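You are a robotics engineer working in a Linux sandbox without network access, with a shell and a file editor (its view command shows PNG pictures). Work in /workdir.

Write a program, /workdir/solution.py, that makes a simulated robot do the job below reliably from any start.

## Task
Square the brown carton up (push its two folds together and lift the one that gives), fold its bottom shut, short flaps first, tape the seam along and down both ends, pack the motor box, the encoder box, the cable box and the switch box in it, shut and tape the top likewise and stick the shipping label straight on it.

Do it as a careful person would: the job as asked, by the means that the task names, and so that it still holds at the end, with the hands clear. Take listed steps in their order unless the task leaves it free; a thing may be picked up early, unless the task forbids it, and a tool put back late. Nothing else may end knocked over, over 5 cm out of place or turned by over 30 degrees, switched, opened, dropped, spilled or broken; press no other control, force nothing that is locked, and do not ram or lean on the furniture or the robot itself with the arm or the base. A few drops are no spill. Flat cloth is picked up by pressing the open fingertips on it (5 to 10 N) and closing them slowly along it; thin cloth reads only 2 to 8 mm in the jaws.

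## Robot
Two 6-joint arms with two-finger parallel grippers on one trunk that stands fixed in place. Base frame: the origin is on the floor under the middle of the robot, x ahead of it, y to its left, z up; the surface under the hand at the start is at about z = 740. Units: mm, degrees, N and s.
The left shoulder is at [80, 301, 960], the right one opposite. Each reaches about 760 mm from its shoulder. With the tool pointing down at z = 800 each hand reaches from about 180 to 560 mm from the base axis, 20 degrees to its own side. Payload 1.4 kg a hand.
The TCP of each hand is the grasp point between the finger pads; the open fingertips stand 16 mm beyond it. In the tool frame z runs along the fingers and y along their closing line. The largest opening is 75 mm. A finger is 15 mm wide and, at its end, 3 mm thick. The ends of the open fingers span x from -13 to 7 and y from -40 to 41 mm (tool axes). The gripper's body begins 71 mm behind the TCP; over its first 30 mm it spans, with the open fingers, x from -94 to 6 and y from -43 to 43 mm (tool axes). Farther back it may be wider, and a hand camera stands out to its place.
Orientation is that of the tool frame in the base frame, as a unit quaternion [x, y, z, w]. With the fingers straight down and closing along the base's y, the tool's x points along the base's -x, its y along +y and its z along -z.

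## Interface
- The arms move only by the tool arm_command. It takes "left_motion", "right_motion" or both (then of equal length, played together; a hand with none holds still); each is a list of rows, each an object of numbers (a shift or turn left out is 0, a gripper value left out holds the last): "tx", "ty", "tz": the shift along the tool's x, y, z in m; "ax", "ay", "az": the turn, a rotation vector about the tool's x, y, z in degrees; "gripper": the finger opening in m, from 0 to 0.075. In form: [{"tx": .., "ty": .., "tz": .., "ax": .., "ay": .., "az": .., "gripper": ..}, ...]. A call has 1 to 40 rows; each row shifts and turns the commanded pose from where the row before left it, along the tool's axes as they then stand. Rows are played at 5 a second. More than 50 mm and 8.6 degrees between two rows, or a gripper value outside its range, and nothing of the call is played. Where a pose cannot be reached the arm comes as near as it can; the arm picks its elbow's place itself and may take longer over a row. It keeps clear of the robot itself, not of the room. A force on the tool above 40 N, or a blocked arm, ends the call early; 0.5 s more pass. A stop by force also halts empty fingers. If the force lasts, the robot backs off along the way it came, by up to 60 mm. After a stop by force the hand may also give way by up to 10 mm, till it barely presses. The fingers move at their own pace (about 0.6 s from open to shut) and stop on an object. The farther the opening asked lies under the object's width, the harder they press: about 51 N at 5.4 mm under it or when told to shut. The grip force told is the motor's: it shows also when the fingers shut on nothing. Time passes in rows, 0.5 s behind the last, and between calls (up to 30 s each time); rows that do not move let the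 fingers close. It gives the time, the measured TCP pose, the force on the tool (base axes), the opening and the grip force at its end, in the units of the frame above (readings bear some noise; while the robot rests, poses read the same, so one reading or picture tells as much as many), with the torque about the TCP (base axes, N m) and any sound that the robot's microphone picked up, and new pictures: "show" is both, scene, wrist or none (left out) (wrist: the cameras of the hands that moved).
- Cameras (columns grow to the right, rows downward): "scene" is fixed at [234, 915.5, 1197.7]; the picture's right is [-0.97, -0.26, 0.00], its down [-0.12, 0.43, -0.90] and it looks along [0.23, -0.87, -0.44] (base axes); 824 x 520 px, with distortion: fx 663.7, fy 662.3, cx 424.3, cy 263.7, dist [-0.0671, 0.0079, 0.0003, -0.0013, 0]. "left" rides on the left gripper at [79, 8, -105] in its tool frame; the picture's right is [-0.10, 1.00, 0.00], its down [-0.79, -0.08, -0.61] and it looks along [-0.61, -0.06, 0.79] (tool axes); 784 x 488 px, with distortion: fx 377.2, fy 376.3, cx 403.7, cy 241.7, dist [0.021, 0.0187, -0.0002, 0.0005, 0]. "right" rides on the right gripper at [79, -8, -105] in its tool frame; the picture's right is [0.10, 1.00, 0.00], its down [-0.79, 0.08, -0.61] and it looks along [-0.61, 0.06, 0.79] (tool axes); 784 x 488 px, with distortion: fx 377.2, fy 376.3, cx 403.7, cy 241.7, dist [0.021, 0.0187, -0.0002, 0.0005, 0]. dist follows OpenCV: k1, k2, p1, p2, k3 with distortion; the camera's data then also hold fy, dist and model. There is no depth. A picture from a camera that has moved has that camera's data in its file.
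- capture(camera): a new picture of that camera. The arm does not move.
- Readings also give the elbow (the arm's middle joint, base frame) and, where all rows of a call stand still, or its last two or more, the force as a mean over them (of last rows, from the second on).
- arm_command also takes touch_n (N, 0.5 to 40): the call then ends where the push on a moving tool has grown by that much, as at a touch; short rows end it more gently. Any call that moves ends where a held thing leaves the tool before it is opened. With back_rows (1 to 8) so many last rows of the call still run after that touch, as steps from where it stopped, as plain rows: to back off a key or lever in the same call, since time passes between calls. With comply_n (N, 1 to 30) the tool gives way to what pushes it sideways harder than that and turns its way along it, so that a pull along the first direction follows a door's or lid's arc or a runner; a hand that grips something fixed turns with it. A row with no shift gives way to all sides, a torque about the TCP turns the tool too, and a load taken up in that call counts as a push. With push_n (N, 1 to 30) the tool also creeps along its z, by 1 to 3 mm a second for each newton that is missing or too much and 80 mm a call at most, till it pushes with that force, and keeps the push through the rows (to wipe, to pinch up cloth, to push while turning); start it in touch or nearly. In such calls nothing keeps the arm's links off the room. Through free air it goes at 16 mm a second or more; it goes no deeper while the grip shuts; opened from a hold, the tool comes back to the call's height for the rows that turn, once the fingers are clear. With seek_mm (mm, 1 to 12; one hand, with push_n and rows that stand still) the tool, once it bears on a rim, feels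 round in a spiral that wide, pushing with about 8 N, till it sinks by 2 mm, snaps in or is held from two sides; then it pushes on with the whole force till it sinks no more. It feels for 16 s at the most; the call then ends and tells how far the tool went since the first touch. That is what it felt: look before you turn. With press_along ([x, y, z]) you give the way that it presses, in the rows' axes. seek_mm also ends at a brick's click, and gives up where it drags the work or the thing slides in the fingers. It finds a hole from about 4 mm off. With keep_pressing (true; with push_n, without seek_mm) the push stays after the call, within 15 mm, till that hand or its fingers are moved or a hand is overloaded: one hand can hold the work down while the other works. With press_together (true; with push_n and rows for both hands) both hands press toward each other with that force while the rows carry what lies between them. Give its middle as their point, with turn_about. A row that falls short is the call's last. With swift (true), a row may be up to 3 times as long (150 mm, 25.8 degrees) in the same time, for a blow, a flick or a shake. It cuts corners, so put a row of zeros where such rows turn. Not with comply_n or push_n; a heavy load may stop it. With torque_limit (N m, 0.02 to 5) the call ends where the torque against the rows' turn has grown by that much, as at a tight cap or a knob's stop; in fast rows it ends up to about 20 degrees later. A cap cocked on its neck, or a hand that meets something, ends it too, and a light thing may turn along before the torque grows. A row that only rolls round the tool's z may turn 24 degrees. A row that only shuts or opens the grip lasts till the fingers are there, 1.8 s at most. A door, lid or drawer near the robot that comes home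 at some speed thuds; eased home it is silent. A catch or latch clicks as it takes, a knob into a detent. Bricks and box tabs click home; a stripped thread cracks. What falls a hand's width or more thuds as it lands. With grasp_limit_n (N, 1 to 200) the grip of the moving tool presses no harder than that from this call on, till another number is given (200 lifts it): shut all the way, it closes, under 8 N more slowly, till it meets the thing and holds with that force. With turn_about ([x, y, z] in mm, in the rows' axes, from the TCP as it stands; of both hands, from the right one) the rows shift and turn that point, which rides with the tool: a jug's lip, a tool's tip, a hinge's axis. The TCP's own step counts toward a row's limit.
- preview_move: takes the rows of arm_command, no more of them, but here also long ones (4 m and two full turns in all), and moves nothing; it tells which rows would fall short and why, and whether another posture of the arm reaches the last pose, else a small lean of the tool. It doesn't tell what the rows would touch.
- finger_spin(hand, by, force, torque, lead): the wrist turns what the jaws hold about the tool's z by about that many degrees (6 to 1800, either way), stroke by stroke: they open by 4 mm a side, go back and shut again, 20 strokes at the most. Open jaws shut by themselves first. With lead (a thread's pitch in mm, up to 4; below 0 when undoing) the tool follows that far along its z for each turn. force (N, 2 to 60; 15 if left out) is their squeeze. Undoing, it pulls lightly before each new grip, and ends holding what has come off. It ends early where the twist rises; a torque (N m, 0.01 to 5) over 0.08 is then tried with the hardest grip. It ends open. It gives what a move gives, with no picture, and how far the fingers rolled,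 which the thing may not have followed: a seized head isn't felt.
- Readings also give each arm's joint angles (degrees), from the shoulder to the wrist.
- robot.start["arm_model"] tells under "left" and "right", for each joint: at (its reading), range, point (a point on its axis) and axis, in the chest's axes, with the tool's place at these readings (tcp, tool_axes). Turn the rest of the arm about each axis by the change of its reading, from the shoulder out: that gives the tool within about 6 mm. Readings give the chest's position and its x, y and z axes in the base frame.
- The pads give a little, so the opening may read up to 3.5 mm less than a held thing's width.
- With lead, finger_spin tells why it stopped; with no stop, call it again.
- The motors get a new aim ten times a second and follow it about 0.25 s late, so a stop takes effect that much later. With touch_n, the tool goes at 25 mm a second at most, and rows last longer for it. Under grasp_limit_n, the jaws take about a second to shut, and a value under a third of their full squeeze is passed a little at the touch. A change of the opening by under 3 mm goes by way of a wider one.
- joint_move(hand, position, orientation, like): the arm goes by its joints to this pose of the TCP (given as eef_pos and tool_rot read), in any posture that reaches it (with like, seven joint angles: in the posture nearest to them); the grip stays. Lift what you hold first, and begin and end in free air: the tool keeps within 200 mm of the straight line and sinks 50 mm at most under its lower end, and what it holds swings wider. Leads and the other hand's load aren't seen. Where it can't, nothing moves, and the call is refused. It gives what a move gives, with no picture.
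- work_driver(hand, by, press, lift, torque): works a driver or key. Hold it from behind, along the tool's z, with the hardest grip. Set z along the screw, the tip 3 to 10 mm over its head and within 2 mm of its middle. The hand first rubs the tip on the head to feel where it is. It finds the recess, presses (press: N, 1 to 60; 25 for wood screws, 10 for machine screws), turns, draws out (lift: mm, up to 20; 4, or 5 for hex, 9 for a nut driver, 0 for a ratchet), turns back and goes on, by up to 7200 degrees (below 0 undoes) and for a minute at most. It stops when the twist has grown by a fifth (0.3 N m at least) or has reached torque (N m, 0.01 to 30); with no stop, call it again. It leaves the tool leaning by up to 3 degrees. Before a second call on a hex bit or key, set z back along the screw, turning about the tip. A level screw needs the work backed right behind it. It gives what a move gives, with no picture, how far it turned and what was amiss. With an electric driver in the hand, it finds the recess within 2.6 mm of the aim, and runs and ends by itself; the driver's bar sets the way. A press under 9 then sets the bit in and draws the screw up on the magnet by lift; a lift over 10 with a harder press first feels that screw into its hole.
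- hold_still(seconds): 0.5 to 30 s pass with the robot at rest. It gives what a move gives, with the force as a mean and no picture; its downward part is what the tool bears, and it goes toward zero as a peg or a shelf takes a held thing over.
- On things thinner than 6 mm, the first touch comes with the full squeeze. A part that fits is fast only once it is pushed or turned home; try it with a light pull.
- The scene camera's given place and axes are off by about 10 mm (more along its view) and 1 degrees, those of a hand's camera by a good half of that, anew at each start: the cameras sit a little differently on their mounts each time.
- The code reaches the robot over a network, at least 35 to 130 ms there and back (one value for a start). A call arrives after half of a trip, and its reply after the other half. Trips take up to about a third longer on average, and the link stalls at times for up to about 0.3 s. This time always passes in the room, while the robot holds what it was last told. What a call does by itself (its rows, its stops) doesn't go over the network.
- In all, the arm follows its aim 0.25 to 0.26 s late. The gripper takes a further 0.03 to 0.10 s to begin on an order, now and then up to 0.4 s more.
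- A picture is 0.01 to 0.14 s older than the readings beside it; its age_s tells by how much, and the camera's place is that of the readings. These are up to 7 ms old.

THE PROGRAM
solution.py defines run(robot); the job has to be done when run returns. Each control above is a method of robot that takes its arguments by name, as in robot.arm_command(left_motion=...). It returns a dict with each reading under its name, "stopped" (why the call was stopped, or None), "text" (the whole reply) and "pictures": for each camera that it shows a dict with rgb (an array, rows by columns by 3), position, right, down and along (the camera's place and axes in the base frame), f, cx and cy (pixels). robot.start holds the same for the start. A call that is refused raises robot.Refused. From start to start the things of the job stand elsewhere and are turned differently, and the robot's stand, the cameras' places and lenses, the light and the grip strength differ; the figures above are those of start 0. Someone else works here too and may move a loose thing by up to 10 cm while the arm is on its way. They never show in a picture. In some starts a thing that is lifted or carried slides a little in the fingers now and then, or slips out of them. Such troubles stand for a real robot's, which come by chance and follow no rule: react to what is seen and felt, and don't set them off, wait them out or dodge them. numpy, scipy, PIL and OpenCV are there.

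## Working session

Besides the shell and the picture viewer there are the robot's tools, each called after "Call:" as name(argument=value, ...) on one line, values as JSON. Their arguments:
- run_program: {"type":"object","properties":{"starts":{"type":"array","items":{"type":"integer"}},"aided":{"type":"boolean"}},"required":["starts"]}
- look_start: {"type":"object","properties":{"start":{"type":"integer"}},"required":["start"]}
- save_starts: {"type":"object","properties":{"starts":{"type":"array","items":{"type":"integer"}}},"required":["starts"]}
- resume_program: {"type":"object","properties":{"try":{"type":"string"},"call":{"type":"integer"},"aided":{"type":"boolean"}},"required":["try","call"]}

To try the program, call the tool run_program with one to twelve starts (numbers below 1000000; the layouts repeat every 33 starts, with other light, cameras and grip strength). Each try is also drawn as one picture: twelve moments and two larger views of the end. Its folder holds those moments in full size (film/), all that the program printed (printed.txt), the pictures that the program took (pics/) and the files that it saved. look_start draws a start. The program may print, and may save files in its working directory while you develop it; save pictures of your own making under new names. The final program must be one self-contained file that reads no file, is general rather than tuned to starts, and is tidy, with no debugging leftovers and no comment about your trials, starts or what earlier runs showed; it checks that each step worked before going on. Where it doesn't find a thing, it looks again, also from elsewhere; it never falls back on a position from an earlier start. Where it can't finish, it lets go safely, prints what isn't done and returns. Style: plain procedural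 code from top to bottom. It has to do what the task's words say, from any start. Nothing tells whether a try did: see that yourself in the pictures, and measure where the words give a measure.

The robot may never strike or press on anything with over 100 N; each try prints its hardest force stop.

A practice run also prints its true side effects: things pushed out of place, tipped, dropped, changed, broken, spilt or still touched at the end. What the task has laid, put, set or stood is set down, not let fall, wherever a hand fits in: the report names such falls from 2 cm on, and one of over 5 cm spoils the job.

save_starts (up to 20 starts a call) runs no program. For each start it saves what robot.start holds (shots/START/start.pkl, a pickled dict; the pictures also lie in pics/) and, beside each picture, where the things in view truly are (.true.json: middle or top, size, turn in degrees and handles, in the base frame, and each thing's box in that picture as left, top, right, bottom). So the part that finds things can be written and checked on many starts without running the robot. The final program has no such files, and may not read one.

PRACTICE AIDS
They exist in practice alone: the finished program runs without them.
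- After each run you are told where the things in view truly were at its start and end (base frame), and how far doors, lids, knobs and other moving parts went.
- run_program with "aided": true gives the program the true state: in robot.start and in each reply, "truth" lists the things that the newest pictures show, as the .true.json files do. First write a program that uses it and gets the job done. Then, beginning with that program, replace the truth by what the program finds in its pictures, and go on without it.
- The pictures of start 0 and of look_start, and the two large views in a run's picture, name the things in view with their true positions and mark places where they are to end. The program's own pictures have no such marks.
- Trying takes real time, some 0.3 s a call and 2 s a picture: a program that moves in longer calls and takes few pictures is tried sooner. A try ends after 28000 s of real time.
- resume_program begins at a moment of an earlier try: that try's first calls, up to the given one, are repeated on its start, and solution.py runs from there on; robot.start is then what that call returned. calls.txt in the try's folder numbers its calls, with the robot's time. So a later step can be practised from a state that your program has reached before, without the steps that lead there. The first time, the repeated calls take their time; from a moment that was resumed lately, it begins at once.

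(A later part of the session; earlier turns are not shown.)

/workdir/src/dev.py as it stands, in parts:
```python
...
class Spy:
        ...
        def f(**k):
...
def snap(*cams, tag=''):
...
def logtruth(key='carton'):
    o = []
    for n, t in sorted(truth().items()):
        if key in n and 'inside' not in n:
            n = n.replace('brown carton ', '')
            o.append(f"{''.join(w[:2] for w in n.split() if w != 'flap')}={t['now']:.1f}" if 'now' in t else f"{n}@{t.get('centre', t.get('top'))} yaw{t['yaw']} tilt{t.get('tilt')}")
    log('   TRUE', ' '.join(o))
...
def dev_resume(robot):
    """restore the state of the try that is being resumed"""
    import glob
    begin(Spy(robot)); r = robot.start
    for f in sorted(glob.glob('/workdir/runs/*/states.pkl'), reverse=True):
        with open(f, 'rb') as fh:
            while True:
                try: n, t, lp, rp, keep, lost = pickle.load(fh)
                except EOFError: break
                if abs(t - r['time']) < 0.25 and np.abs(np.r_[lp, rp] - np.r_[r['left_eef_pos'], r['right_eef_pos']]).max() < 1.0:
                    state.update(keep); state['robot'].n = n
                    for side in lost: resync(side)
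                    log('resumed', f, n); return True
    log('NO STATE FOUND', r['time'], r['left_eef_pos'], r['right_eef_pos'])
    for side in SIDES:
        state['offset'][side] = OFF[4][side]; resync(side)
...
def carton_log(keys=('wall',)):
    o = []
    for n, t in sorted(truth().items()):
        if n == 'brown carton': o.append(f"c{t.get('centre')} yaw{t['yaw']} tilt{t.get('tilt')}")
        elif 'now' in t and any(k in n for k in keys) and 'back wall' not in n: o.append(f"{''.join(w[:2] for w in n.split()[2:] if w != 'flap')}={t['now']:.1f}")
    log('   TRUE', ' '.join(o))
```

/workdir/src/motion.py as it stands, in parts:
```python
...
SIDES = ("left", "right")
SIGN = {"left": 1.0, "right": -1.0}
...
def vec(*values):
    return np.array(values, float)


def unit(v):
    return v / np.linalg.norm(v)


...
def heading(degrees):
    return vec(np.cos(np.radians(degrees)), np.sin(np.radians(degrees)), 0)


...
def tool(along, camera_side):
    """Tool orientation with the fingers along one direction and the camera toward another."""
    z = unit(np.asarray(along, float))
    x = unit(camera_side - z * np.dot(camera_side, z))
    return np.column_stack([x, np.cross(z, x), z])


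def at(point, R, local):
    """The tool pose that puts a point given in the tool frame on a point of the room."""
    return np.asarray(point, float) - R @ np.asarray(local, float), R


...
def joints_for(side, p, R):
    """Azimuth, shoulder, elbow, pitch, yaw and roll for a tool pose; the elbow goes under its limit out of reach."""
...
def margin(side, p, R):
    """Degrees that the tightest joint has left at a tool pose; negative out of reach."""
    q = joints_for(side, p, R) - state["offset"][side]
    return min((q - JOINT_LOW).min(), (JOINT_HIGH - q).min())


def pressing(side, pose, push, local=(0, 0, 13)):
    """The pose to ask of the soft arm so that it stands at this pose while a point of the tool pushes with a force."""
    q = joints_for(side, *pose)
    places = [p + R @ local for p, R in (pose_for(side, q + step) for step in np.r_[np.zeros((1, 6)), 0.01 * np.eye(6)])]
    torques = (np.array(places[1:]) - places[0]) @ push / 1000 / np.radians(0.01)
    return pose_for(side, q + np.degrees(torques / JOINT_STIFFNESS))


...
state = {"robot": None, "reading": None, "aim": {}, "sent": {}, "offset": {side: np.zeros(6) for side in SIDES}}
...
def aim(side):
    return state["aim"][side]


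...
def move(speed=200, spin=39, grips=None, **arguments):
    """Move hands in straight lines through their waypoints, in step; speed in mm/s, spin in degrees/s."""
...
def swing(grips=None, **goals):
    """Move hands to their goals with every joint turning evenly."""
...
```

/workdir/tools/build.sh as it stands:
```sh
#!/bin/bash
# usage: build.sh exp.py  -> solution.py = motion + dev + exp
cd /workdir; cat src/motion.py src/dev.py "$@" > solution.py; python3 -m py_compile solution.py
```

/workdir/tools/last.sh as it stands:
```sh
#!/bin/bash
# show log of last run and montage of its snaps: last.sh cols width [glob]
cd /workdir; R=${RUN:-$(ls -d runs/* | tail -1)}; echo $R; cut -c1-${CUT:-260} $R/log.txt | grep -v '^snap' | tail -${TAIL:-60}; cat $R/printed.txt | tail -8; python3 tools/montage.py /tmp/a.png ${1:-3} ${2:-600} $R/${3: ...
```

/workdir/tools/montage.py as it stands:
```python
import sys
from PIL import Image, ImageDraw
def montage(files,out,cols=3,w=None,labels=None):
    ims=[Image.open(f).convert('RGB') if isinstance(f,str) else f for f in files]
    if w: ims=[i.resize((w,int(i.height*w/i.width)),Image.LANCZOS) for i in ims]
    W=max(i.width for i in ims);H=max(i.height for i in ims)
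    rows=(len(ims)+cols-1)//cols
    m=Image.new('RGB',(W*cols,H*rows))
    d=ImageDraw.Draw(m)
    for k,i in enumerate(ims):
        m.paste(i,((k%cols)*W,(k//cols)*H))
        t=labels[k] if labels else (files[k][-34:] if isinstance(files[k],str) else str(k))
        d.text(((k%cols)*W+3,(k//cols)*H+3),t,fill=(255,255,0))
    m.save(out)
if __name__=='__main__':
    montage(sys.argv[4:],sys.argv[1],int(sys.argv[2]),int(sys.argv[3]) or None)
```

```bash
cd /workdir
cat > tools/turnsearch.py <<'E'
exec(open('src/motion.py').read())
import itertools
np.set_printoptions(precision=0,suppress=True,linewidth=200)
def hold(side,c,u,al,be,cam):
    n=u*SIGN[side]   # inward normal: u points to robot's right
    fwd=np.cross(Z,u)
    z=n*np.cos(np.radians(al))+np.sin(np.radians(al))*(np.cos(np.radians(be))*fwd-np.sin(np.radians(be))*Z)
    R=tool(z,n*cam)
    return at(c-124*n,R,(0,0,13))
def score(xc,yc,yaw,al,b0,cam,side,zs=(829,915,876),show=False):
    u=heading(yaw); m=[]
    for t in np.linspace(0,1,7):
        z=np.interp(t,(0,.55,1),zs)
        P=hold(side,vec(xc,yc,z),u,al,b0+90*t,cam); m.append(margin(side,*P))
        if show: print(joints_for(side,*P))
    return min(m)
for zs in ((829,915,876),(876,915,829),(829,880,800)):
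  print(zs)
  for yaw in (-90,-70,-110):
    for xc in (280,340,400,460,520):
        o=[]
        for yc in (-60,0,60):
            for side in SIDES:
                best=max((score(xc,yc,yaw,al,b0,cam,side,zs),al,b0,cam) for al in (15,25,35,45,55) for b0 in range(-20,71,10) for cam in (1,-1))
                o.append('%s %3d(%d,%d,%d)'%((side[0],)+best))
        print(yaw,xc,' '.join(o))
E
time python3 tools/turnsearch.py
```

```text
(829, 915, 876)
-90 280 l   9(25,70,-1) r  13(25,40,1) l  13(25,60,1) r  13(25,60,1) l  13(25,40,1) r   9(25,70,-1)
-90 340 l  12(25,50,-1) r  15(35,30,1) l  21(25,40,1) r  21(25,40,1) l  15(35,30,1) r  12(25,50,-1)
-90 400 l  16(25,40,-1) r  13(35,20,1) l  21(25,30,1) r  21(25,30,1) l  13(35,20,1) r  16(25,40,-1)
-90 460 l  14(25,30,-1) r  13(25,10,1) l  18(25,20,1) r  18(25,20,1) l  13(25,10,1) r  14(25,30,-1)
-90 520 l  14(35,20,1) r   7(35,10,1) l  17(25,10,1) r  17(25,10,1) l   7(35,10,1) r  14(35,20,1)
-70 280 l  20(55,60,-1) r  11(55,20,1) l   8(55,60,-1) r  14(35,20,1) l   5(15,70,1) r  15(25,20,1)
-70 340 l  22(55,50,-1) r   9(45,10,1) l  10(55,50,-1) r  10(35,10,1) l   9(15,60,1) r  11(35,20,1)
-70 400 l  25(55,40,-1) r   1(55,10,1) l  13(55,40,-1) r   3(45,10,1) l   9(35,50,1) r   8(35,10,1)
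-70 460 l  30(55,30,-1) r  -4(55,0,1) l  20(55,30,-1) r   0(45,0,1) l  14(25,50,-1) r   2(45,0,1)
-70 520 l  25(35,40,-1) r -12(55,-10,1) l  24(35,40,-1) r  -8(55,-10,1) l  16(25,40,-1) r  -9(35,-20,1)
-110 280 l  15(25,20,1) r   5(15,70,1) l  14(35,20,1) r   8(55,60,-1) l  11(55,20,1) r  20(55,60,-1)
-110 340 l  11(35,20,1) r   9(15,60,1) l  10(35,10,1) r  10(55,50,-1) l   9(45,10,1) r  22(55,50,-1)
-110 400 l   8(35,10,1) r   9(35,50,1) l   3(45,10,1) r  13(55,40,-1) l   1(55,10,1) r  25(55,40,-1)
-110 460 l   2(45,0,1) r  14(25,50,-1) l   0(45,0,1) r  20(55,30,-1) l  -4(55,0,1) r  30(55,30,-1)
-110 520 l  -9(35,-20,1) r  16(25,40,-1) l  -8(55,-10,1) r  24(35,40,-1) l -12(55,-10,1) r  25(35,40,-1)
(876, 915, 829)
-90 280 l  12(55,50,-1) r  16(25,50,1) l  14(25,60,1) r  14(25,60,1) l  16(25,50,1) r  12(55,50,-1)
-90 340 l  15(35,50,-1) r  16(35,30,1) l  21(25,40,1) r  21(25,40,1) l  16(35,30,1) r  15(35,50,-1)
-90 400 l  17(35,40,-1) r  22(35,20,1) l  25(35,30,1) r  25(35,30,1) l  22(35,20,1) r  17(35,40,-1)
-90 460 l  19(25,30,-1) r  14(35,20,1) l  22(25,20,1) r  22(25,20,1) l  14(35,20,1) r  19(25,30,-1)
-90 520 l  21(25,20,-1) r  15(45,10,1) l  22(25,10,1) r  22(25,10,1) l  15(45,10,1) r  21(25,20,-1)
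-70 280 l  24(55,50,-1) r  14(45,20,1) l  16(55,60,-1) r  15(35,20,1) l   9(55,60,-1) r  20(35,30,1)
-70 340 l  26(55,50,-1) r  13(45,10,1) l  15(55,50,-1) r  13(35,10,1) l   8(15,70,1) r  17(35,20,1)
-70 400 l  27(55,40,-1) r   9(55,10,1) l  16(55,40,-1) r  11(45,10,1) l   9(35,60,-1) r  14(35,10,1)
-70 460 l  31(55,30,-1) r   1(55,0,1) l  21(55,30,-1) r   6(45,0,1) l  15(35,50,-1) r   7(45,0,1)
-70 520 l  35(45,30,-1) r  -7(55,-10,1) l  27(45,30,-1) r  -5(55,-10,1) l  22(45,30,-1) r  -4(55,-10,1)
-110 280 l  20(35,30,1) r   9(55,60,-1) l  15(35,20,1) r  16(55,60,-1) l  14(45,20,1) r  24(55,50,-1)
-110 340 l  17(35,20,1) r   8(15,70,1) l  13(35,10,1) r  15(55,50,-1) l  13(45,10,1) r  26(55,50,-1)
-110 400 l  14(35,10,1) r   9(35,60,-1) l  11(45,10,1) r  16(55,40,-1) l   9(55,10,1) r  27(55,40,-1)
-110 460 l   7(45,0,1) r  15(35,50,-1) l   6(45,0,1) r  21(55,30,-1) l   1(55,0,1) r  31(55,30,-1)
-110 520 l  -4(55,-10,1) r  22(45,30,-1) l  -5(55,-10,1) r  27(45,30,-1) l  -7(55,-10,1) r  35(45,30,-1)
(829, 880, 800)
-90 280 l  11(55,50,-1) r  16(25,50,1) l  15(25,60,1) r  15(25,60,1) l  16(25,50,1) r  11(55,50,-1)
-90 340 l  13(55,40,-1) r  18(35,30,1) l  22(25,50,1) r  22(25,50,1) l  18(35,30,1) r  13(55,40,-1)
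-90 400 l  20(35,40,-1) r  17(35,30,1) l  21(25,40,1) r  21(25,40,1) l  17(35,30,1) r  20(35,40,-1)
-90 460 l  16(35,30,-1) r  18(35,20,1) l  21(25,30,1) r  21(25,30,1) l  18(35,20,1) r  16(35,30,-1)
-90 520 l  14(45,20,1) r  15(35,10,1) l  18(25,20,1) r  18(25,20,1) l  15(35,10,1) r  14(45,20,1)
-70 280 l  20(55,60,-1) r  14(45,20,1) l  12(55,70,-1) r  17(45,30,1) l   5(15,70,1) r  24(35,30,1)
-70 340 l  24(55,60,-1) r  14(55,20,1) l  14(55,60,-1) r  16(45,20,1) l   9(15,60,1) r  20(35,20,1)
-70 400 l  28(55,50,-1) r   8(45,10,1) l  18(55,50,-1) r  10(45,10,1) l   9(55,50,-1) r  14(35,10,1)
-70 460 l  30(55,30,-1) r   1(45,0,1) l  22(55,40,-1) r   1(45,0,1) l  15(35,50,-1) r   8(35,0,1)
-70 520 l  30(45,40,-1) r -11(55,-10,1) l  24(35,40,-1) r  -8(55,-10,1) l  23(35,40,-1) r  -5(55,-10,1)
-110 280 l  24(35,30,1) r   5(15,70,1) l  17(45,30,1) r  12(55,70,-1) l  14(45,20,1) r  20(55,60,-1)
-110 340 l  20(35,20,1) r   9(15,60,1) l  16(45,20,1) r  14(55,60,-1) l  14(55,20,1) r  24(55,60,-1)
-110 400 l  14(35,10,1) r   9(55,50,-1) l  10(45,10,1) r  18(55,50,-1) l   8(45,10,1) r  28(55,50,-1)
-110 460 l   8(35,0,1) r  15(35,50,-1) l   1(45,0,1) r  22(55,40,-1) l   1(45,0,1) r  30(55,30,-1)
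-110 520 l  -5(55,-10,1) r  23(35,40,-1) l  -8(55,-10,1) r  24(35,40,-1) l -11(55,-10,1) r  30(45,40,-1)
real	0m28.408s
user	0m28.366s
sys	0m0.076s
```

```bash
cd /workdir; cat > exp/e10.py <<'E'
def hold(side,c,u,al,be,gap=0,N=0):
    n=u*SIGN[side]; fwd=np.cross(Z,u)
    z=n*np.cos(np.radians(al))+np.sin(np.radians(al))*(np.cos(np.radians(be))*fwd-np.sin(np.radians(be))*Z)
    P=at(c-(124+gap)*n,tool(z,n),(7,0,14))
    return pressing(side,P,N*n+vec(0,0,0.5*(N>0)),(7,0,14))
def run(robot):
    dev_resume(robot)
    c=vec(423,47,829); u=heading(-88); al=28; b0=28
    def H(c,u,be,gap=0,N=0): return {s:hold(s,c,u,al,be,gap,N) for s in SIDES}
    def seq(L): return {s:[h[s] for h in L] for s in SIDES}
    p,R=aim('left'); move(left=(p+vec(0,0,60),R))
    swing(**H(c+vec(0,0,70),u,b0,45),grips={'left':75,'right':75})
    move(**H(c,u,b0,30))
    move(**H(c,u,b0,0,6),speed=50)
    snap('scene','left','right',tag='hold'); carton_log()
    c1=vec(410,0,876); u1=heading(-90)
    def way(t):
        a=np.radians(90*t); z=740+89*np.cos(a)+136*np.sin(a)+12*np.sin(np.pi*t)**.5
        p=c+(c1-c)*t; p[2]=z
        return H(p,unit(u+(u1-u)*t),b0+90*t,0,6)
    move(**seq([way(t) for t in np.linspace(0,.5,7)[1:]]),spin=30)
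    snap('scene',tag='mid'); carton_log()
    move(**seq([way(t) for t in np.linspace(.5,0.999,7)[1:]]),spin=30)
    snap('scene',tag='end'); carton_log()
    move(**H(c1,u1,b0+90,30),speed=50)
    snap('scene','left','right',tag='rel'); logtruth()
E
tools/build.sh exp/e10.py
```

```text
(no output)
```

Call:
resume_program(try="020_start4", call=25, aided=true)

```text
start 4: the program ran to its end; ended at 44 s after 15 calls; force stops 0; side effects: none; picture: runs/021_start4/film.png
truly, at the start (base frame, mm): brown carton middle [430.0, 105.0, 742.0], turned -90.0 degrees; motor box middle [492.0, 329.0, 760.0], turned -51.0 degrees; brown carton inside top [385.0, 105.0, 828.0], turned -90.0 degrees; encoder box middle [512.0, 459.0, 757.0], turned -89.0 degrees; cable box middle [634.0, 184.0, 754.0], turned -118.0 degrees; switch box middle [625.0, 440.0, 755.0], turned 146.0 degrees; shipping label middle [625.0, -335.0, 815.0], turned -90.0 degrees; tennis ball middle [360.0, 500.0, 777.0], turned -90.0 degrees; brown carton back bottom flap middle [336.0, -65.0, 752.0], turned to 0.0 degrees (shut 90.0, open 0.0); brown carton right bottom flap middle [340.0, -100.0, 745.0], turned to -0.0 degrees (shut 90.0, open 0.0); white dish middle [360.0, 500.0, 751.0], turned -90.0 degrees; brown carton back wall middle [430.0, -65.0, 752.0], turned to 178.0 degrees (shut 90.0, open 0.0); brown carton front bottom flap middle [336.0, 105.0, 742.0], turned to 0.0 degrees (shut 90.0, open 0.0); brown carton right wall middle [430.0, -100.0, 745.0], turned to 2.0 degrees (shut 90.0, open 0.0); blue shorts middle [26.0, 643.0, 766.0], its own corners (two of the hem, then the upper outer ends) [[76.0, 628.0, 741.0], [-6.0, 598.0, 741.0], [-17.0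, 655.0, 761.0], [-9.0, 674.0, 741.0]], the middle of its top edge [-56.0, 623.0, 759.0], 28% lying open; brown carton left bottom flap middle [340.0, 140.0, 749.0], turned to 0.0 degrees (shut 90.0, open 0.0)
truly, at the end (base frame, mm): brown carton middle [306.0, 1.0, 876.0], turned -93.0 degrees; cable box middle [634.0, 184.0, 754.0], turned -118.0 degrees; shipping label middle [625.0, -335.0, 815.0], turned -90.0 degrees; brown carton left wall middle [398.0, 122.0, 876.0], turned to 92.4 degrees (shut 90.0, open 0.0); brown carton right wall middle [388.0, -121.0, 876.0], turned to 92.4 degrees (shut 90.0, open 0.0); brown carton left bottom flap middle [398.0, 122.0, 966.0], turned to 0.0 degrees (shut 90.0, open 0.0); brown carton right bottom flap middle [388.0, -121.0, 966.0], turned to -0.0 degrees (shut 90.0, open 0.0); brown carton left top flap middle [398.0, 122.0, 787.0], turned to 0.0 degrees (shut 90.0, open 0.0); brown carton right top flap middle [387.0, -121.0, 787.0], turned to -0.0 degrees (shut 90.0, open 0.0); brown carton back wall middle [480.0, 1.0, 876.0], turned to 87.6 degrees (shut 90.0, open 0.0); brown carton back bottom flap middle [480.0, 1.0, 970.0], turned to 0.1 degrees (shut 90.0, open 0.0); brown carton back top flap middle [480.0, 1.0, 783.0], turned to 0.1 degrees (shut 90.0, open 0.0); red tape gun middle [394.0, -356.0, 769.0], turned 10.0 degrees; brown carton front bottom flap middle [306.0, 1.0, 970.0], turned to 0.0 degrees (shut 90.0, open 0.0); brown carton front top flap middle [307.0, 1.0, 783.0], turned to 1.5 degrees (shut 90.0, open 0.0); label feeder middle [651.0, -335.0, 777.0], turned -90.0 degrees
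truly, parts that move: brown carton back bottom flap turns from 90 (shut) to 0 (open) degrees: 0 at the start, 0 to 0.1 on the way, 0.1 at the end; brown carton right bottom flap turns from 90 (shut) to 0 (open) degrees: -0 at the start, -0 to -0 on the way, -0 at the end; brown carton back wall turns from 90 (shut) to 0 (open) degrees: 178 at the start, 45 to 178 on the way, 87.6 at the end; brown carton front bottom flap turns from 90 (shut) to 0 (open) degrees: 0 at the start, 0 to 0 on the way, 0 at the end; brown carton right wall turns from 90 (shut) to 0 (open) degrees: 2 at the start, 2 to 135 on the way, 92.4 at the end; brown carton left bottom flap turns from 90 (shut) to 0 (open) degrees: 0 at the start, 0 to 0 on the way, 0 at the end; brown carton left wall turns from 90 (shut) to 0 (open) degrees: 135 at the start, 76.9 to 135 on the way, 92.4 at the end; brown carton right top flap turns from 90 (shut) to 0 (open) degrees: -0 at the start, -0 to -0 on the way, -0 at the end
```

```bash
cd /workdir; tools/last.sh 4 450
```

```text
runs/021_start4
resumed /workdir/runs/020_start4/states.pkl 23
#24 t=29.6 rt=1  L[418.2 229.9 923.3] e[-1.7 -0.7 -2.9] F[-3.1 -0.6 -1.4] w0.0 
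#25 t=32.6 rt=4  L[415.7 230.3 898.1] e[-0.5 -1.3 -1.1] F[1.7 1.5 0.8] w74.7 R[ 430.2 -136.9  900.5] e[1.1 0.6 1.3] F[ 0.9 -0.7 -0.1] w74.5 
#26 t=33.5 rt=5  L[415.3 217.6 831.7] e[-1.4  1.   2.5] F[0.1 0.4 1.4] w74.7 R[ 425.9 -123.6  830.1] e[-2.6 -1.1  0.9] F[-1.4 -1.3  2. ] w74.5 
#27 t=35.1 rt=8  L[416.  186.8 834.9] e[ 5.9 10.9  2.8] F[-2.9  6.3  0.8] w74.7 R[424.1 -90.1 835.4] e[ 5.2 -8.7  1.7] F[-1.2 -5.9  1.1] w74.5 
   TRUE c[426.0, 46.0, 742.0] yaw-89.0 tilt0 lewa=91.0 riwa=91.0
#31 t=38.4 rt=17  L[411.6 163.9 912.5] e[ 2.7 11.2 -4.8] F[-0.1  3.9 -0.7] w74.7 R[ 417.3 -113.7  911.4] e[ 4.4 -8.4 -6.6] F[-4.3 -2.  -0.1] w74.5 
   TRUE c[347.0, 22.0, 838.0] yaw-91.0 tilt45 lewa=92.5 riwa=92.5
#33 t=41.6 rt=24  L[411.7 140.  885.8] e[ 3.4 10.7  3.1] F[3.  7.5 0.6] w74.9 R[ 411.4 -137.2  886.7] e[ 3.1 -8.   4. ] F[-0.5 -5.4  1.1] w74.5 
   TRUE c[308.0, 1.0, 876.0] yaw-93.0 tilt89 lewa=92.9 riwa=92.9
#35 t=43.3 rt=28  L[409.8 169.  878.5] e[-0.4 -0.6  2.2] F[ 1.9  0.  -0.8] w74.7 R[ 410.5 -169.6  877.7] e[0.4 0.  1.4] F[-0.9  1.1 -0.1] w74.5 
   TRUE brown carton@[306.0, 1.0, 876.0] yaw-93.0 tilt90 babo=0.1 bato=0.1 bawa=87.6 frbo=0.0 frto=1.5 lebo=0.0 leto=0.0 lewa=92.4 ribo=-0.0 rito=-0.0 riwa=92.4
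```

View /tmp/a.png

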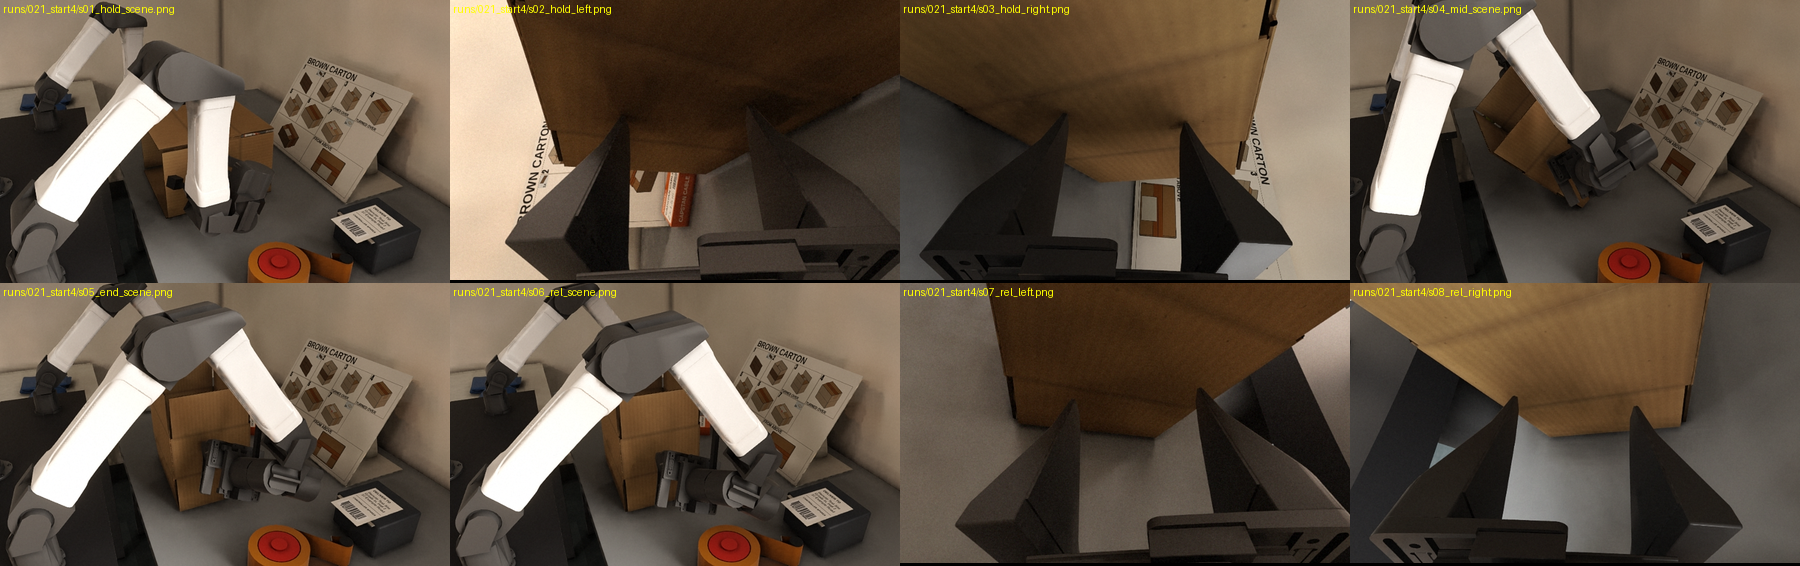

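```bash
cd /workdir; cat > exp/e11.py <<'E'
def run(robot):
    dev_resume(robot)
    c=vec(393,1,923.5); u=heading(-92); T=(-3,0,13)
    def P(side,a,r=55,gap=5,tau=30):
        n=u*SIGN[side]; t=np.radians(a); k=np.radians(tau)
        R=tool(n*np.sin(k)-Z*np.cos(k),-n)
        return at(c-120*n+r*(np.sin(t)*n+np.cos(t)*Z)+gap*(-np.cos(t)*n+np.sin(t)*Z),R,T)
    def H(*a,**k): return {s:P(s,*a,**k) for s in SIDES}
    def seq(L): return {s:[h[s] for h in L] for s in SIDES}
    move(**{s:(aim(s)[0]+vec(0,60*SIGN[s],80),aim(s)[1]) for s in SIDES},grips={'left':0,'right':0})
    swing(**H(0,gap=70))
    move(**H(0,gap=25))
    last=0
    for a in (50,90,120,150):
        move(**seq([H(b) for b in range(last+10,a+1,10)]),speed=60); last=a
        snap('scene',tag=f'a{a}'); carton_log(('wall','flap'))
    snap('left','right')
    move(**seq([H(b) for b in range(140,49,-10)]+[H(50,r=130,gap=60)]),speed=80)
    snap('scene','left',tag='rel'); carton_log(('wall','flap'))
E
tools/build.sh exp/e11.py
```

```text
(no output)
```

Call:
resume_program(try="021_start4", call=40, aided=true)

```text
start 4: the program ran to its end; ended at 63 s after 16 calls; force stops 0; side effects: none; picture: runs/022_start4/film.png
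truly, at the start (base frame, mm): brown carton middle [430.0, 105.0, 742.0], turned -90.0 degrees; motor box middle [492.0, 329.0, 760.0], turned -51.0 degrees; brown carton inside top [385.0, 105.0, 828.0], turned -90.0 degrees; encoder box middle [512.0, 459.0, 757.0], turned -89.0 degrees; cable box middle [634.0, 184.0, 754.0], turned -118.0 degrees; switch box middle [625.0, 440.0, 755.0], turned 146.0 degrees; shipping label middle [625.0, -335.0, 815.0], turned -90.0 degrees; tennis ball middle [360.0, 500.0, 777.0], turned -90.0 degrees; brown carton back bottom flap middle [336.0, -65.0, 752.0], turned to 0.0 degrees (shut 90.0, open 0.0); brown carton right bottom flap middle [340.0, -100.0, 745.0], turned to -0.0 degrees (shut 90.0, open 0.0); white dish middle [360.0, 500.0, 751.0], turned -90.0 degrees; brown carton back wall middle [430.0, -65.0, 752.0], turned to 178.0 degrees (shut 90.0, open 0.0); brown carton front bottom flap middle [336.0, 105.0, 742.0], turned to 0.0 degrees (shut 90.0, open 0.0); brown carton right wall middle [430.0, -100.0, 745.0], turned to 2.0 degrees (shut 90.0, open 0.0); blue shorts middle [26.0, 643.0, 766.0], its own corners (two of the hem, then the upper outer ends) [[76.0, 628.0, 741.0], [-6.0, 598.0, 741.0], [-17.0, 655.0, 761.0], [-9.0, 674.0, 741.0]], the middle of its top edge [-56.0, 623.0, 759.0], 28% lying open; brown carton left bottom flap middle [340.0, 140.0, 749.0], turned to 0.0 degrees (shut 90.0, open 0.0)
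truly, at the end (base frame, mm): brown carton middle [307.0, 3.0, 876.0], turned -92.0 degrees; motor box middle [492.0, 329.0, 760.0], turned -51.0 degrees; brown carton inside top [394.0, -1.0, 921.0], turned -92.0 degrees; encoder box middle [512.0, 459.0, 757.0], turned -89.0 degrees; cable box middle [634.0, 184.0, 754.0], turned -118.0 degrees; switch box middle [625.0, 440.0, 755.0], turned 146.0 degrees; shipping label middle [625.0, -335.0, 815.0], turned -90.0 degrees; brown carton left bottom flap middle [398.0, 82.0, 940.0], turned to 67.2 degrees (shut 90.0, open 0.0); brown carton right bottom flap middle [390.0, -82.0, 941.0], turned to 65.5 degrees (shut 90.0, open 0.0); brown carton front bottom flap middle [307.0, 3.0, 970.0], turned to 0.0 degrees (shut 90.0, open 0.0); brown carton back bottom flap middle [480.0, -3.0, 970.0], turned to 0.1 degrees (shut 90.0, open 0.0); brown carton left wall middle [399.0, 122.0, 876.0], turned to 90.5 degrees (shut 90.0, open 0.0); brown carton right wall middle [389.0, -121.0, 876.0], turned to 90.5 degrees (shut 90.0, open 0.0); brown carton back wall middle [481.0, -3.0, 876.0], turned to 89.5 degrees (shut 90.0, open 0.0); brown carton left top flap middle [399.0, 122.0, 787.0], turned to 0.0 degrees (shut 90.0, open 0.0); brown carton right top flap middle [389.0, -121.0, 787.0], turned to -0.0 degrees (shut 90.0, open 0.0)
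truly, parts that move: brown carton back bottom flap turns from 90 (shut) to 0 (open) degrees: 0 at the start, 0 to 0.1 on the way, 0.1 at the end; brown carton right bottom flap turns from 90 (shut) to 0 (open) degrees: -0 at the start, -0 to 125.1 on the way, 65.5 at the end; brown carton back wall turns from 90 (shut) to 0 (open) degrees: 178 at the start, 45 to 178 on the way, 89.5 at the end; brown carton front bottom flap turns from 90 (shut) to 0 (open) degrees: 0 at the start, 0 to 0 on the way, 0 at the end; brown carton right wall turns from 90 (shut) to 0 (open) degrees: 2 at the start, 2 to 135 on the way, 90.5 at the end; brown carton left bottom flap turns from 90 (shut) to 0 (open) degrees: 0 at the start, 0 to 128.4 on the way, 67.2 at the end; brown carton left wall turns from 90 (shut) to 0 (open) degrees: 135 at the start, 76.9 to 135 on the way, 90.5 at the end; brown carton right top flap turns from 90 (shut) to 0 (open) degrees: -0 at the start, -0 to -0 on the way, -0 at the end
```

```bash
cd /workdir; tools/last.sh 4 450
```

```text
runs/022_start4
resumed /workdir/runs/021_start4/states.pkl 35
   LOW MARGIN left -11.3 [410.2 229.6 956.3] [ 14.8  44.8  83.7  98.1 -52.9 -68.1]
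   LOW MARGIN right -12.3 [ 410.2 -229.6  956.3] [-14.8  44.8  83.7  98.1  52.9  68.1]
#36 t=44.5 rt=1  L[407.5 201.4 919.7] e[ -2.7 -28.3 -36.6] F[-0.4 -0.3 -0.1] w0.0 R[ 408.  -199.   915.3] e[ -2.1  30.7 -41. ] F[-1.2  1.2 -0.7] w0.0 left hand out of reach, approached as far as the arm can: row 2 (row 2: joint 4 at its end (1 is at the should
   LOW MARGIN left 0.9 [402.9 198.4 924.6] [ 10.   44.8  90.3  85.9 -55.1 -68.1]
   LOW MARGIN right 0.9 [ 403.1 -195.9  920.5] [-9.6 45.1 90.6 84.9 55.2 68.9]
#37 t=51.2 rt=6  L[400.5 202.2 986.7] e[ 0.5  2.2 -1.5] F[ 3.8 -0.8  0.3] w0.0 R[ 386.4 -200.3  988.3] e[ 0.4 -2.3  0.1] F[3.8 1.9 0.8] w0.0 
#38 t=52.4 rt=8  L[397.2 155.5 990.5] e[-1.1  0.5  2.3] F[-2.8  1.  -1.9] w0.0 R[ 387.1 -156.1  990.4] e[-0.5 -3.1  2.1] F[ 1.3 -0.3  1.1] w0.0 
#39 t=54.4 rt=10  L[398.  118.5 976.9] e[ 1.9 27.3  4.5] F[1.1 6.3 3. ] w0.0 R[ 389.6 -114.8  976.1] e[ -0.3 -25.7   3.7] F[ 0.9 -4.5  3.6] w0.0 
   TRUE c[306.0, 1.0, 876.0] yaw-92.0 tilt90 babo=0.1 bato=0.1 frbo=0.0 frto=1.4 lebo=19.0 leto=0.0 lewa=91.2 ribo=23.2 rito=-0.0 riwa=91.2
#41 t=55.9 rt=13  L[401.1  90.7 951.3] e[ 5.5 15.7 13.1] F[1.9 2.9 7.4] w0.0 R[393.6 -89.8 952. ] e[  3.2 -16.8  13.7] F[-0.3 -2.9  7.1] w0.0 
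   TRUE c[310.0, 1.0, 876.0] yaw-92.0 tilt90 babo=0.1 bato=2.9 frbo=0.0 frto=-1.3 lebo=68.6 leto=0.0 lewa=91.2 ribo=64.8 rito=-0.0 riwa=91.2
#43 t=57.1 rt=15  L[403.7  82.6 928. ] e[ 7.9  2.7 17.9] F[-0.1  0.9  5.4] w0.0 R[396.1 -81.2 927. ] e[ 5.8 -3.3 16.9] F[ 0.5 -1.2  5.2] w0.0 
   TRUE c[311.0, 3.0, 876.0] yaw-92.0 tilt90 babo=0.1 bato=3.5 frbo=0.0 frto=-1.8 lebo=105.6 leto=0.0 lewa=90.7 ribo=103.2 rito=-0.0 riwa=90.7
#45 t=58.3 rt=18  L[405.6  83.4 904.4] e[  9.2 -14.8  16.3] F[-0.4 -1.8  3.2] w0.0 R[398.6 -81.  904.7] e[ 9.  15.2 16.6] F[2.5 2.7 4.2] w0.0 
   TRUE c[309.0, 3.0, 876.0] yaw-92.0 tilt90 babo=0.1 bato=2.2 frbo=0.0 frto=-0.5 lebo=128.4 leto=0.0 lewa=90.6 ribo=125.1 rito=-0.0 riwa=90.6
   LOW MARGIN left 1.0 [ 395.4   69.  1062.8] [-28.9  26.1  53.5  85.8 -26.5  59.6]
#49 t=62.5 rt=26  L[ 396.1   69.5 1065.3] e[0.7 0.4 2.5] F[-4.3  3.5 -5. ] w0.0 R[ 389.6  -68.  1063.7] e[-1.  -0.9  1. ] F[-0.9  0.  -0.6] w0.0 
   TRUE c[307.0, 3.0, 876.0] yaw-92.0 tilt90 babo=0.1 bato=1.1 frbo=0.0 frto=0.8 lebo=67.2 leto=0.0 lewa=90.5 ribo=65.5 rito=-0.0 riwa=90.5
```

View /tmp/a.png

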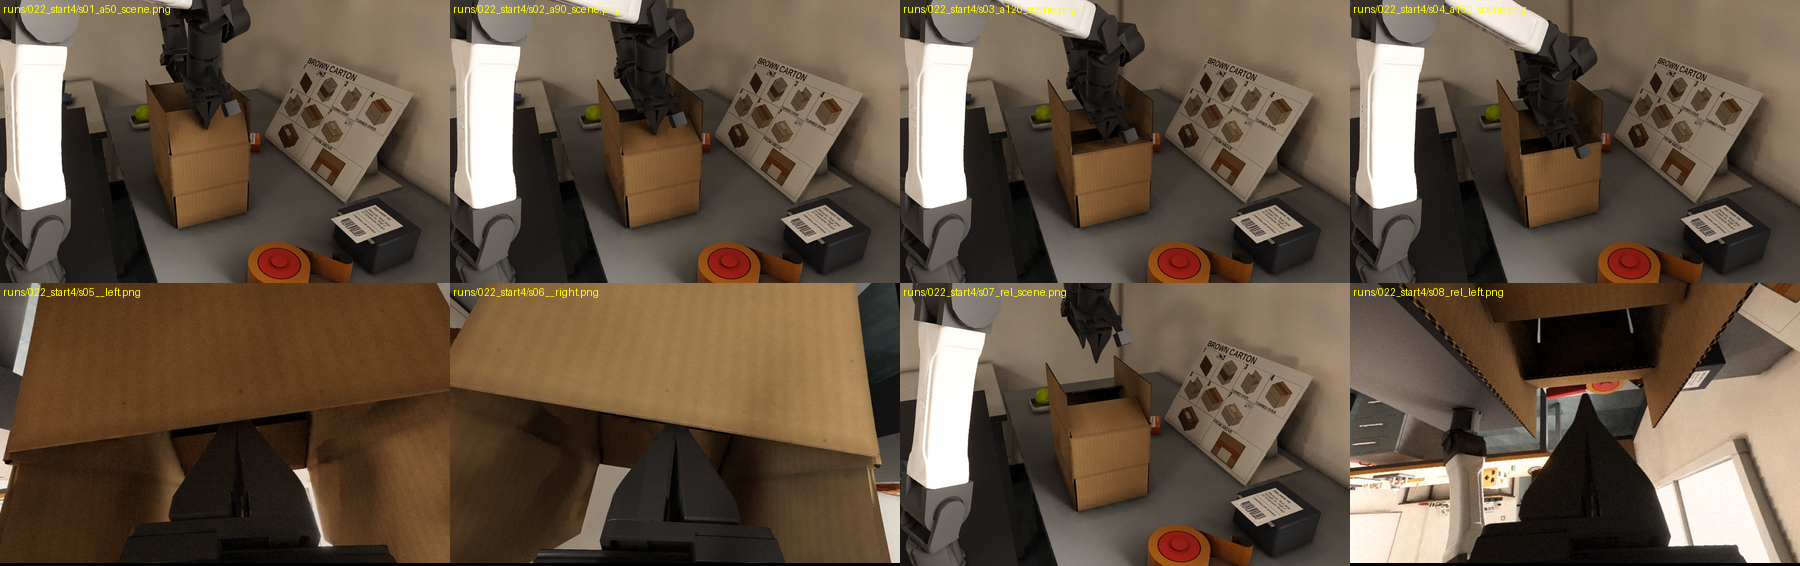

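```bash
cd /workdir; grep -n "" runs/022_start4/calls.txt | tail -14 | tr '\n' ';'; cat > exp/e11.py <<'E'
def run(robot):
    dev_resume(robot)
    c=vec(394,1,923.5); u=heading(-92); T=(-3,0,13)
    def P(side,a,r=58,gap=8,tau=30,f=0):
        n=u*SIGN[side]; t=np.radians(a); k=np.radians(tau)
        R=tool(n*np.sin(k)-Z*np.cos(k),-n); out=(-np.cos(t)*n+np.sin(t)*Z)
        return pressing(side,at(c-120*n+r*(np.sin(t)*n+np.cos(t)*Z)+gap*out,R,T),-f*out)
    def H(*a,**k): return {s:P(s,*a,**k) for s in SIDES}
    def seq(L): return {s:[h[s] for h in L] for s in SIDES}
    move(**H(130,tau=18,f=4),speed=60)
    snap('scene',tag=f'a'); carton_log(('wall','flap'))
    for a in (140,150):
        move(**H(a,tau=18,f=4.5),speed=60)
        snap('scene',tag=f'a{a}'); carton_log(('wall','flap'))
    move(**seq([H(b,tau=25) for b in range(140,69,-10)]+[H(50,r=70,gap=30)]),speed=80)
    snap('scene',tag='rel'); carton_log(('wall','flap'))
E
tools/build.sh exp/e11.py
```

```text
43:43 52.4 s arm_command;44:44 54.4 s arm_command;45:45 54.5 s capture;46:46 55.9 s arm_command;47:47 55.9 s capture;48:48 57.1 s arm_command;49:49 57.1 s capture;50:50 58.3 s arm_command;51:51 58.4 s capture;52:52 58.5 s capture;53:53 58.6 s capture;54:54 62.5 s arm_command;55:55 62.5 s capture;56:56 62.6 s capture;
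```

```bash
cd /workdir; python3 - <<'E'
s=open('src/dev.py').read()
s=s.replace("""state.update(keep); state['robot'].n = n
""","""state.update(keep)
                    calls = [l.split() for l in open(f.replace('states.pkl', 'calls.txt'))]
                    state['robot'].n = n = min((abs(float(c[1]) - t), int(c[0])) for c in calls if c[3] != 'capture')[1]
""")
open('src/dev.py','w').write(s)
E
tools/build.sh exp/e11.py
```

```text
(no output)
```

Call:
resume_program(try="022_start4", call=50, aided=true)

```text
start 4: the program ran to its end; ended at 65 s after 8 calls; force stops 0; side effects: none; picture: runs/023_start4/film.png
truly, at the start (base frame, mm): brown carton middle [430.0, 105.0, 742.0], turned -90.0 degrees; motor box middle [492.0, 329.0, 760.0], turned -51.0 degrees; brown carton inside top [385.0, 105.0, 828.0], turned -90.0 degrees; encoder box middle [512.0, 459.0, 757.0], turned -89.0 degrees; cable box middle [634.0, 184.0, 754.0], turned -118.0 degrees; switch box middle [625.0, 440.0, 755.0], turned 146.0 degrees; shipping label middle [625.0, -335.0, 815.0], turned -90.0 degrees; tennis ball middle [360.0, 500.0, 777.0], turned -90.0 degrees; brown carton back bottom flap middle [336.0, -65.0, 752.0], turned to 0.0 degrees (shut 90.0, open 0.0); brown carton right bottom flap middle [340.0, -100.0, 745.0], turned to -0.0 degrees (shut 90.0, open 0.0); white dish middle [360.0, 500.0, 751.0], turned -90.0 degrees; brown carton back wall middle [430.0, -65.0, 752.0], turned to 178.0 degrees (shut 90.0, open 0.0); brown carton front bottom flap middle [336.0, 105.0, 742.0], turned to 0.0 degrees (shut 90.0, open 0.0); brown carton right wall middle [430.0, -100.0, 745.0], turned to 2.0 degrees (shut 90.0, open 0.0);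 blue shorts middle [26.0, 643.0, 766.0], its own corners (two of the hem, then the upper outer ends) [[76.0, 628.0, 741.0], [-6.0, 598.0, 741.0], [-17.0, 655.0, 761.0], [-9.0, 674.0, 741.0]], the middle of its top edge [-56.0, 623.0, 759.0], 28% lying open; brown carton left bottom flap middle [340.0, 140.0, 749.0], turned to 0.0 degrees (shut 90.0, open 0.0)
truly, at the end (base frame, mm): brown carton middle [309.0, 3.0, 876.0], turned -92.0 degrees; brown carton inside top [396.0, 0.0, 921.0], turned -92.0 degrees; cable box middle [634.0, 184.0, 754.0], turned -118.0 degrees; shipping label middle [625.0, -335.0, 815.0], turned -90.0 degrees; brown carton left bottom flap middle [399.0, 79.0, 929.0], turned to 82.6 degrees (shut 90.0, open 0.0); brown carton right bottom flap middle [392.0, -79.0, 930.0], turned to 81.3 degrees (shut 90.0, open 0.0); brown carton front bottom flap middle [309.0, 3.0, 970.0], turned to 0.0 degrees (shut 90.0, open 0.0); brown carton left wall middle [401.0, 122.0, 876.0], turned to 90.4 degrees (shut 90.0, open 0.0); brown carton right wall middle [391.0, -121.0, 876.0], turned to 90.4 degrees (shut 90.0, open 0.0); brown carton back bottom flap middle [482.0, -2.0, 970.0], turned to 0.1 degrees (shut 90.0, open 0.0); brown carton back wall middle [482.0, -2.0, 876.0], turned to 89.6 degrees (shut 90.0, open 0.0); brown carton left top flap middle [401.0, 122.0, 787.0], turned to 0.0 degrees (shut 90.0, open 0.0); brown carton right top flap middle [391.0, -121.0, 787.0], turned to -0.0 degrees (shut 90.0, open 0.0); brown carton front top flap middle [309.0, 3.0, 783.0], turned to -0.2 degrees (shut 90.0, open 0.0); brown carton back top flap middle [481.0, -2.0, 783.0], turned to 1.7 degrees (shut 90.0, open 0.0); red tape gun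 middle [394.0, -356.0, 769.0], turned 10.0 degrees
truly, parts that move: brown carton back bottom flap turns from 90 (shut) to 0 (open) degrees: 0 at the start, 0 to 0.1 on the way, 0.1 at the end; brown carton right bottom flap turns from 90 (shut) to 0 (open) degrees: -0 at the start, -0 to 155.5 on the way, 81.3 at the end; brown carton back wall turns from 90 (shut) to 0 (open) degrees: 178 at the start, 87.6 to 178 on the way, 89.6 at the end; brown carton front bottom flap turns from 90 (shut) to 0 (open) degrees: 0 at the start, 0 to 0 on the way, 0 at the end; brown carton right wall turns from 90 (shut) to 0 (open) degrees: 2 at the start, 2 to 92.4 on the way, 90.4 at the end; brown carton left bottom flap turns from 90 (shut) to 0 (open) degrees: 0 at the start, 0 to 156.6 on the way, 82.6 at the end; brown carton left wall turns from 90 (shut) to 0 (open) degrees: 92.4 at the start, 90.4 to 92.4 on the way, 90.4 at the end; brown carton left top flap turns from 90 (shut) to 0 (open) degrees: 0 at the start, 0 to 0 on the way, 0 at the end
```

```bash
cd /workdir; tools/last.sh 4 450
```

```text
runs/023_start4
resumed /workdir/runs/022_start4/states.pkl 50
#51 t=59.6 rt=2  L[397.5  83.1 902.9] e[  7.2 -13.1   9.5] F[-4.2 -0.3  1.3] w0.0 R[391.5 -80.4 903.8] e[ 8.1 14.1 10.6] F[-1.5  0.6  2.6] w0.0 
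   TRUE c[309.0, 3.0, 876.0] yaw-92.0 tilt90 babo=0.1 bato=2.0 frbo=0.0 frto=-0.3 lebo=132.7 leto=0.0 lewa=90.6 ribo=129.1 rito=-0.0 riwa=90.6
#53 t=60.7 rt=5  L[397.2  90.1 894.4] e[  7.6 -17.    9. ] F[ 0.4 -3.9  2.3] w0.0 R[389.3 -87.1 895.3] e[ 7.5 18.3 10.3] F[-3.4  1.   1.8] w0.0 
   TRUE c[309.0, 3.0, 876.0] yaw-92.0 tilt90 babo=0.1 bato=2.0 frbo=0.0 frto=-0.3 lebo=144.7 leto=0.0 lewa=90.6 ribo=141.2 rito=-0.0 riwa=90.6
#55 t=61.5 rt=8  L[395.3  98.2 885.8] e[  5.1 -18.    5.9] F[ 1.1 -3.5  0.8] w0.0 R[388.1 -96.3 884.9] e[ 6.5 18.2  5.4] F[1.4 3.7 2.3] w0.0 
   TRUE c[309.0, 3.0, 876.0] yaw-92.0 tilt90 babo=0.1 bato=2.0 frbo=0.0 frto=-0.3 lebo=156.6 leto=0.0 lewa=90.6 ribo=155.5 rito=-0.0 riwa=90.6
#57 t=64.8 rt=16  L[400.1  95.5 997.6] e[ 2.8 -0.2 -3.7] F[ 0.6 -1.   0.4] w0.0 R[389.9 -94.1 999. ] e[-0.8 -0.4 -2.3] F[ 2.9  0.8 -0.2] w0.0 
   TRUE c[309.0, 3.0, 876.0] yaw-92.0 tilt90 babo=0.1 bato=1.7 frbo=0.0 frto=-0.2 lebo=82.6 leto=0.0 lewa=90.4 ribo=81.3 rito=-0.0 riwa=90.4
```

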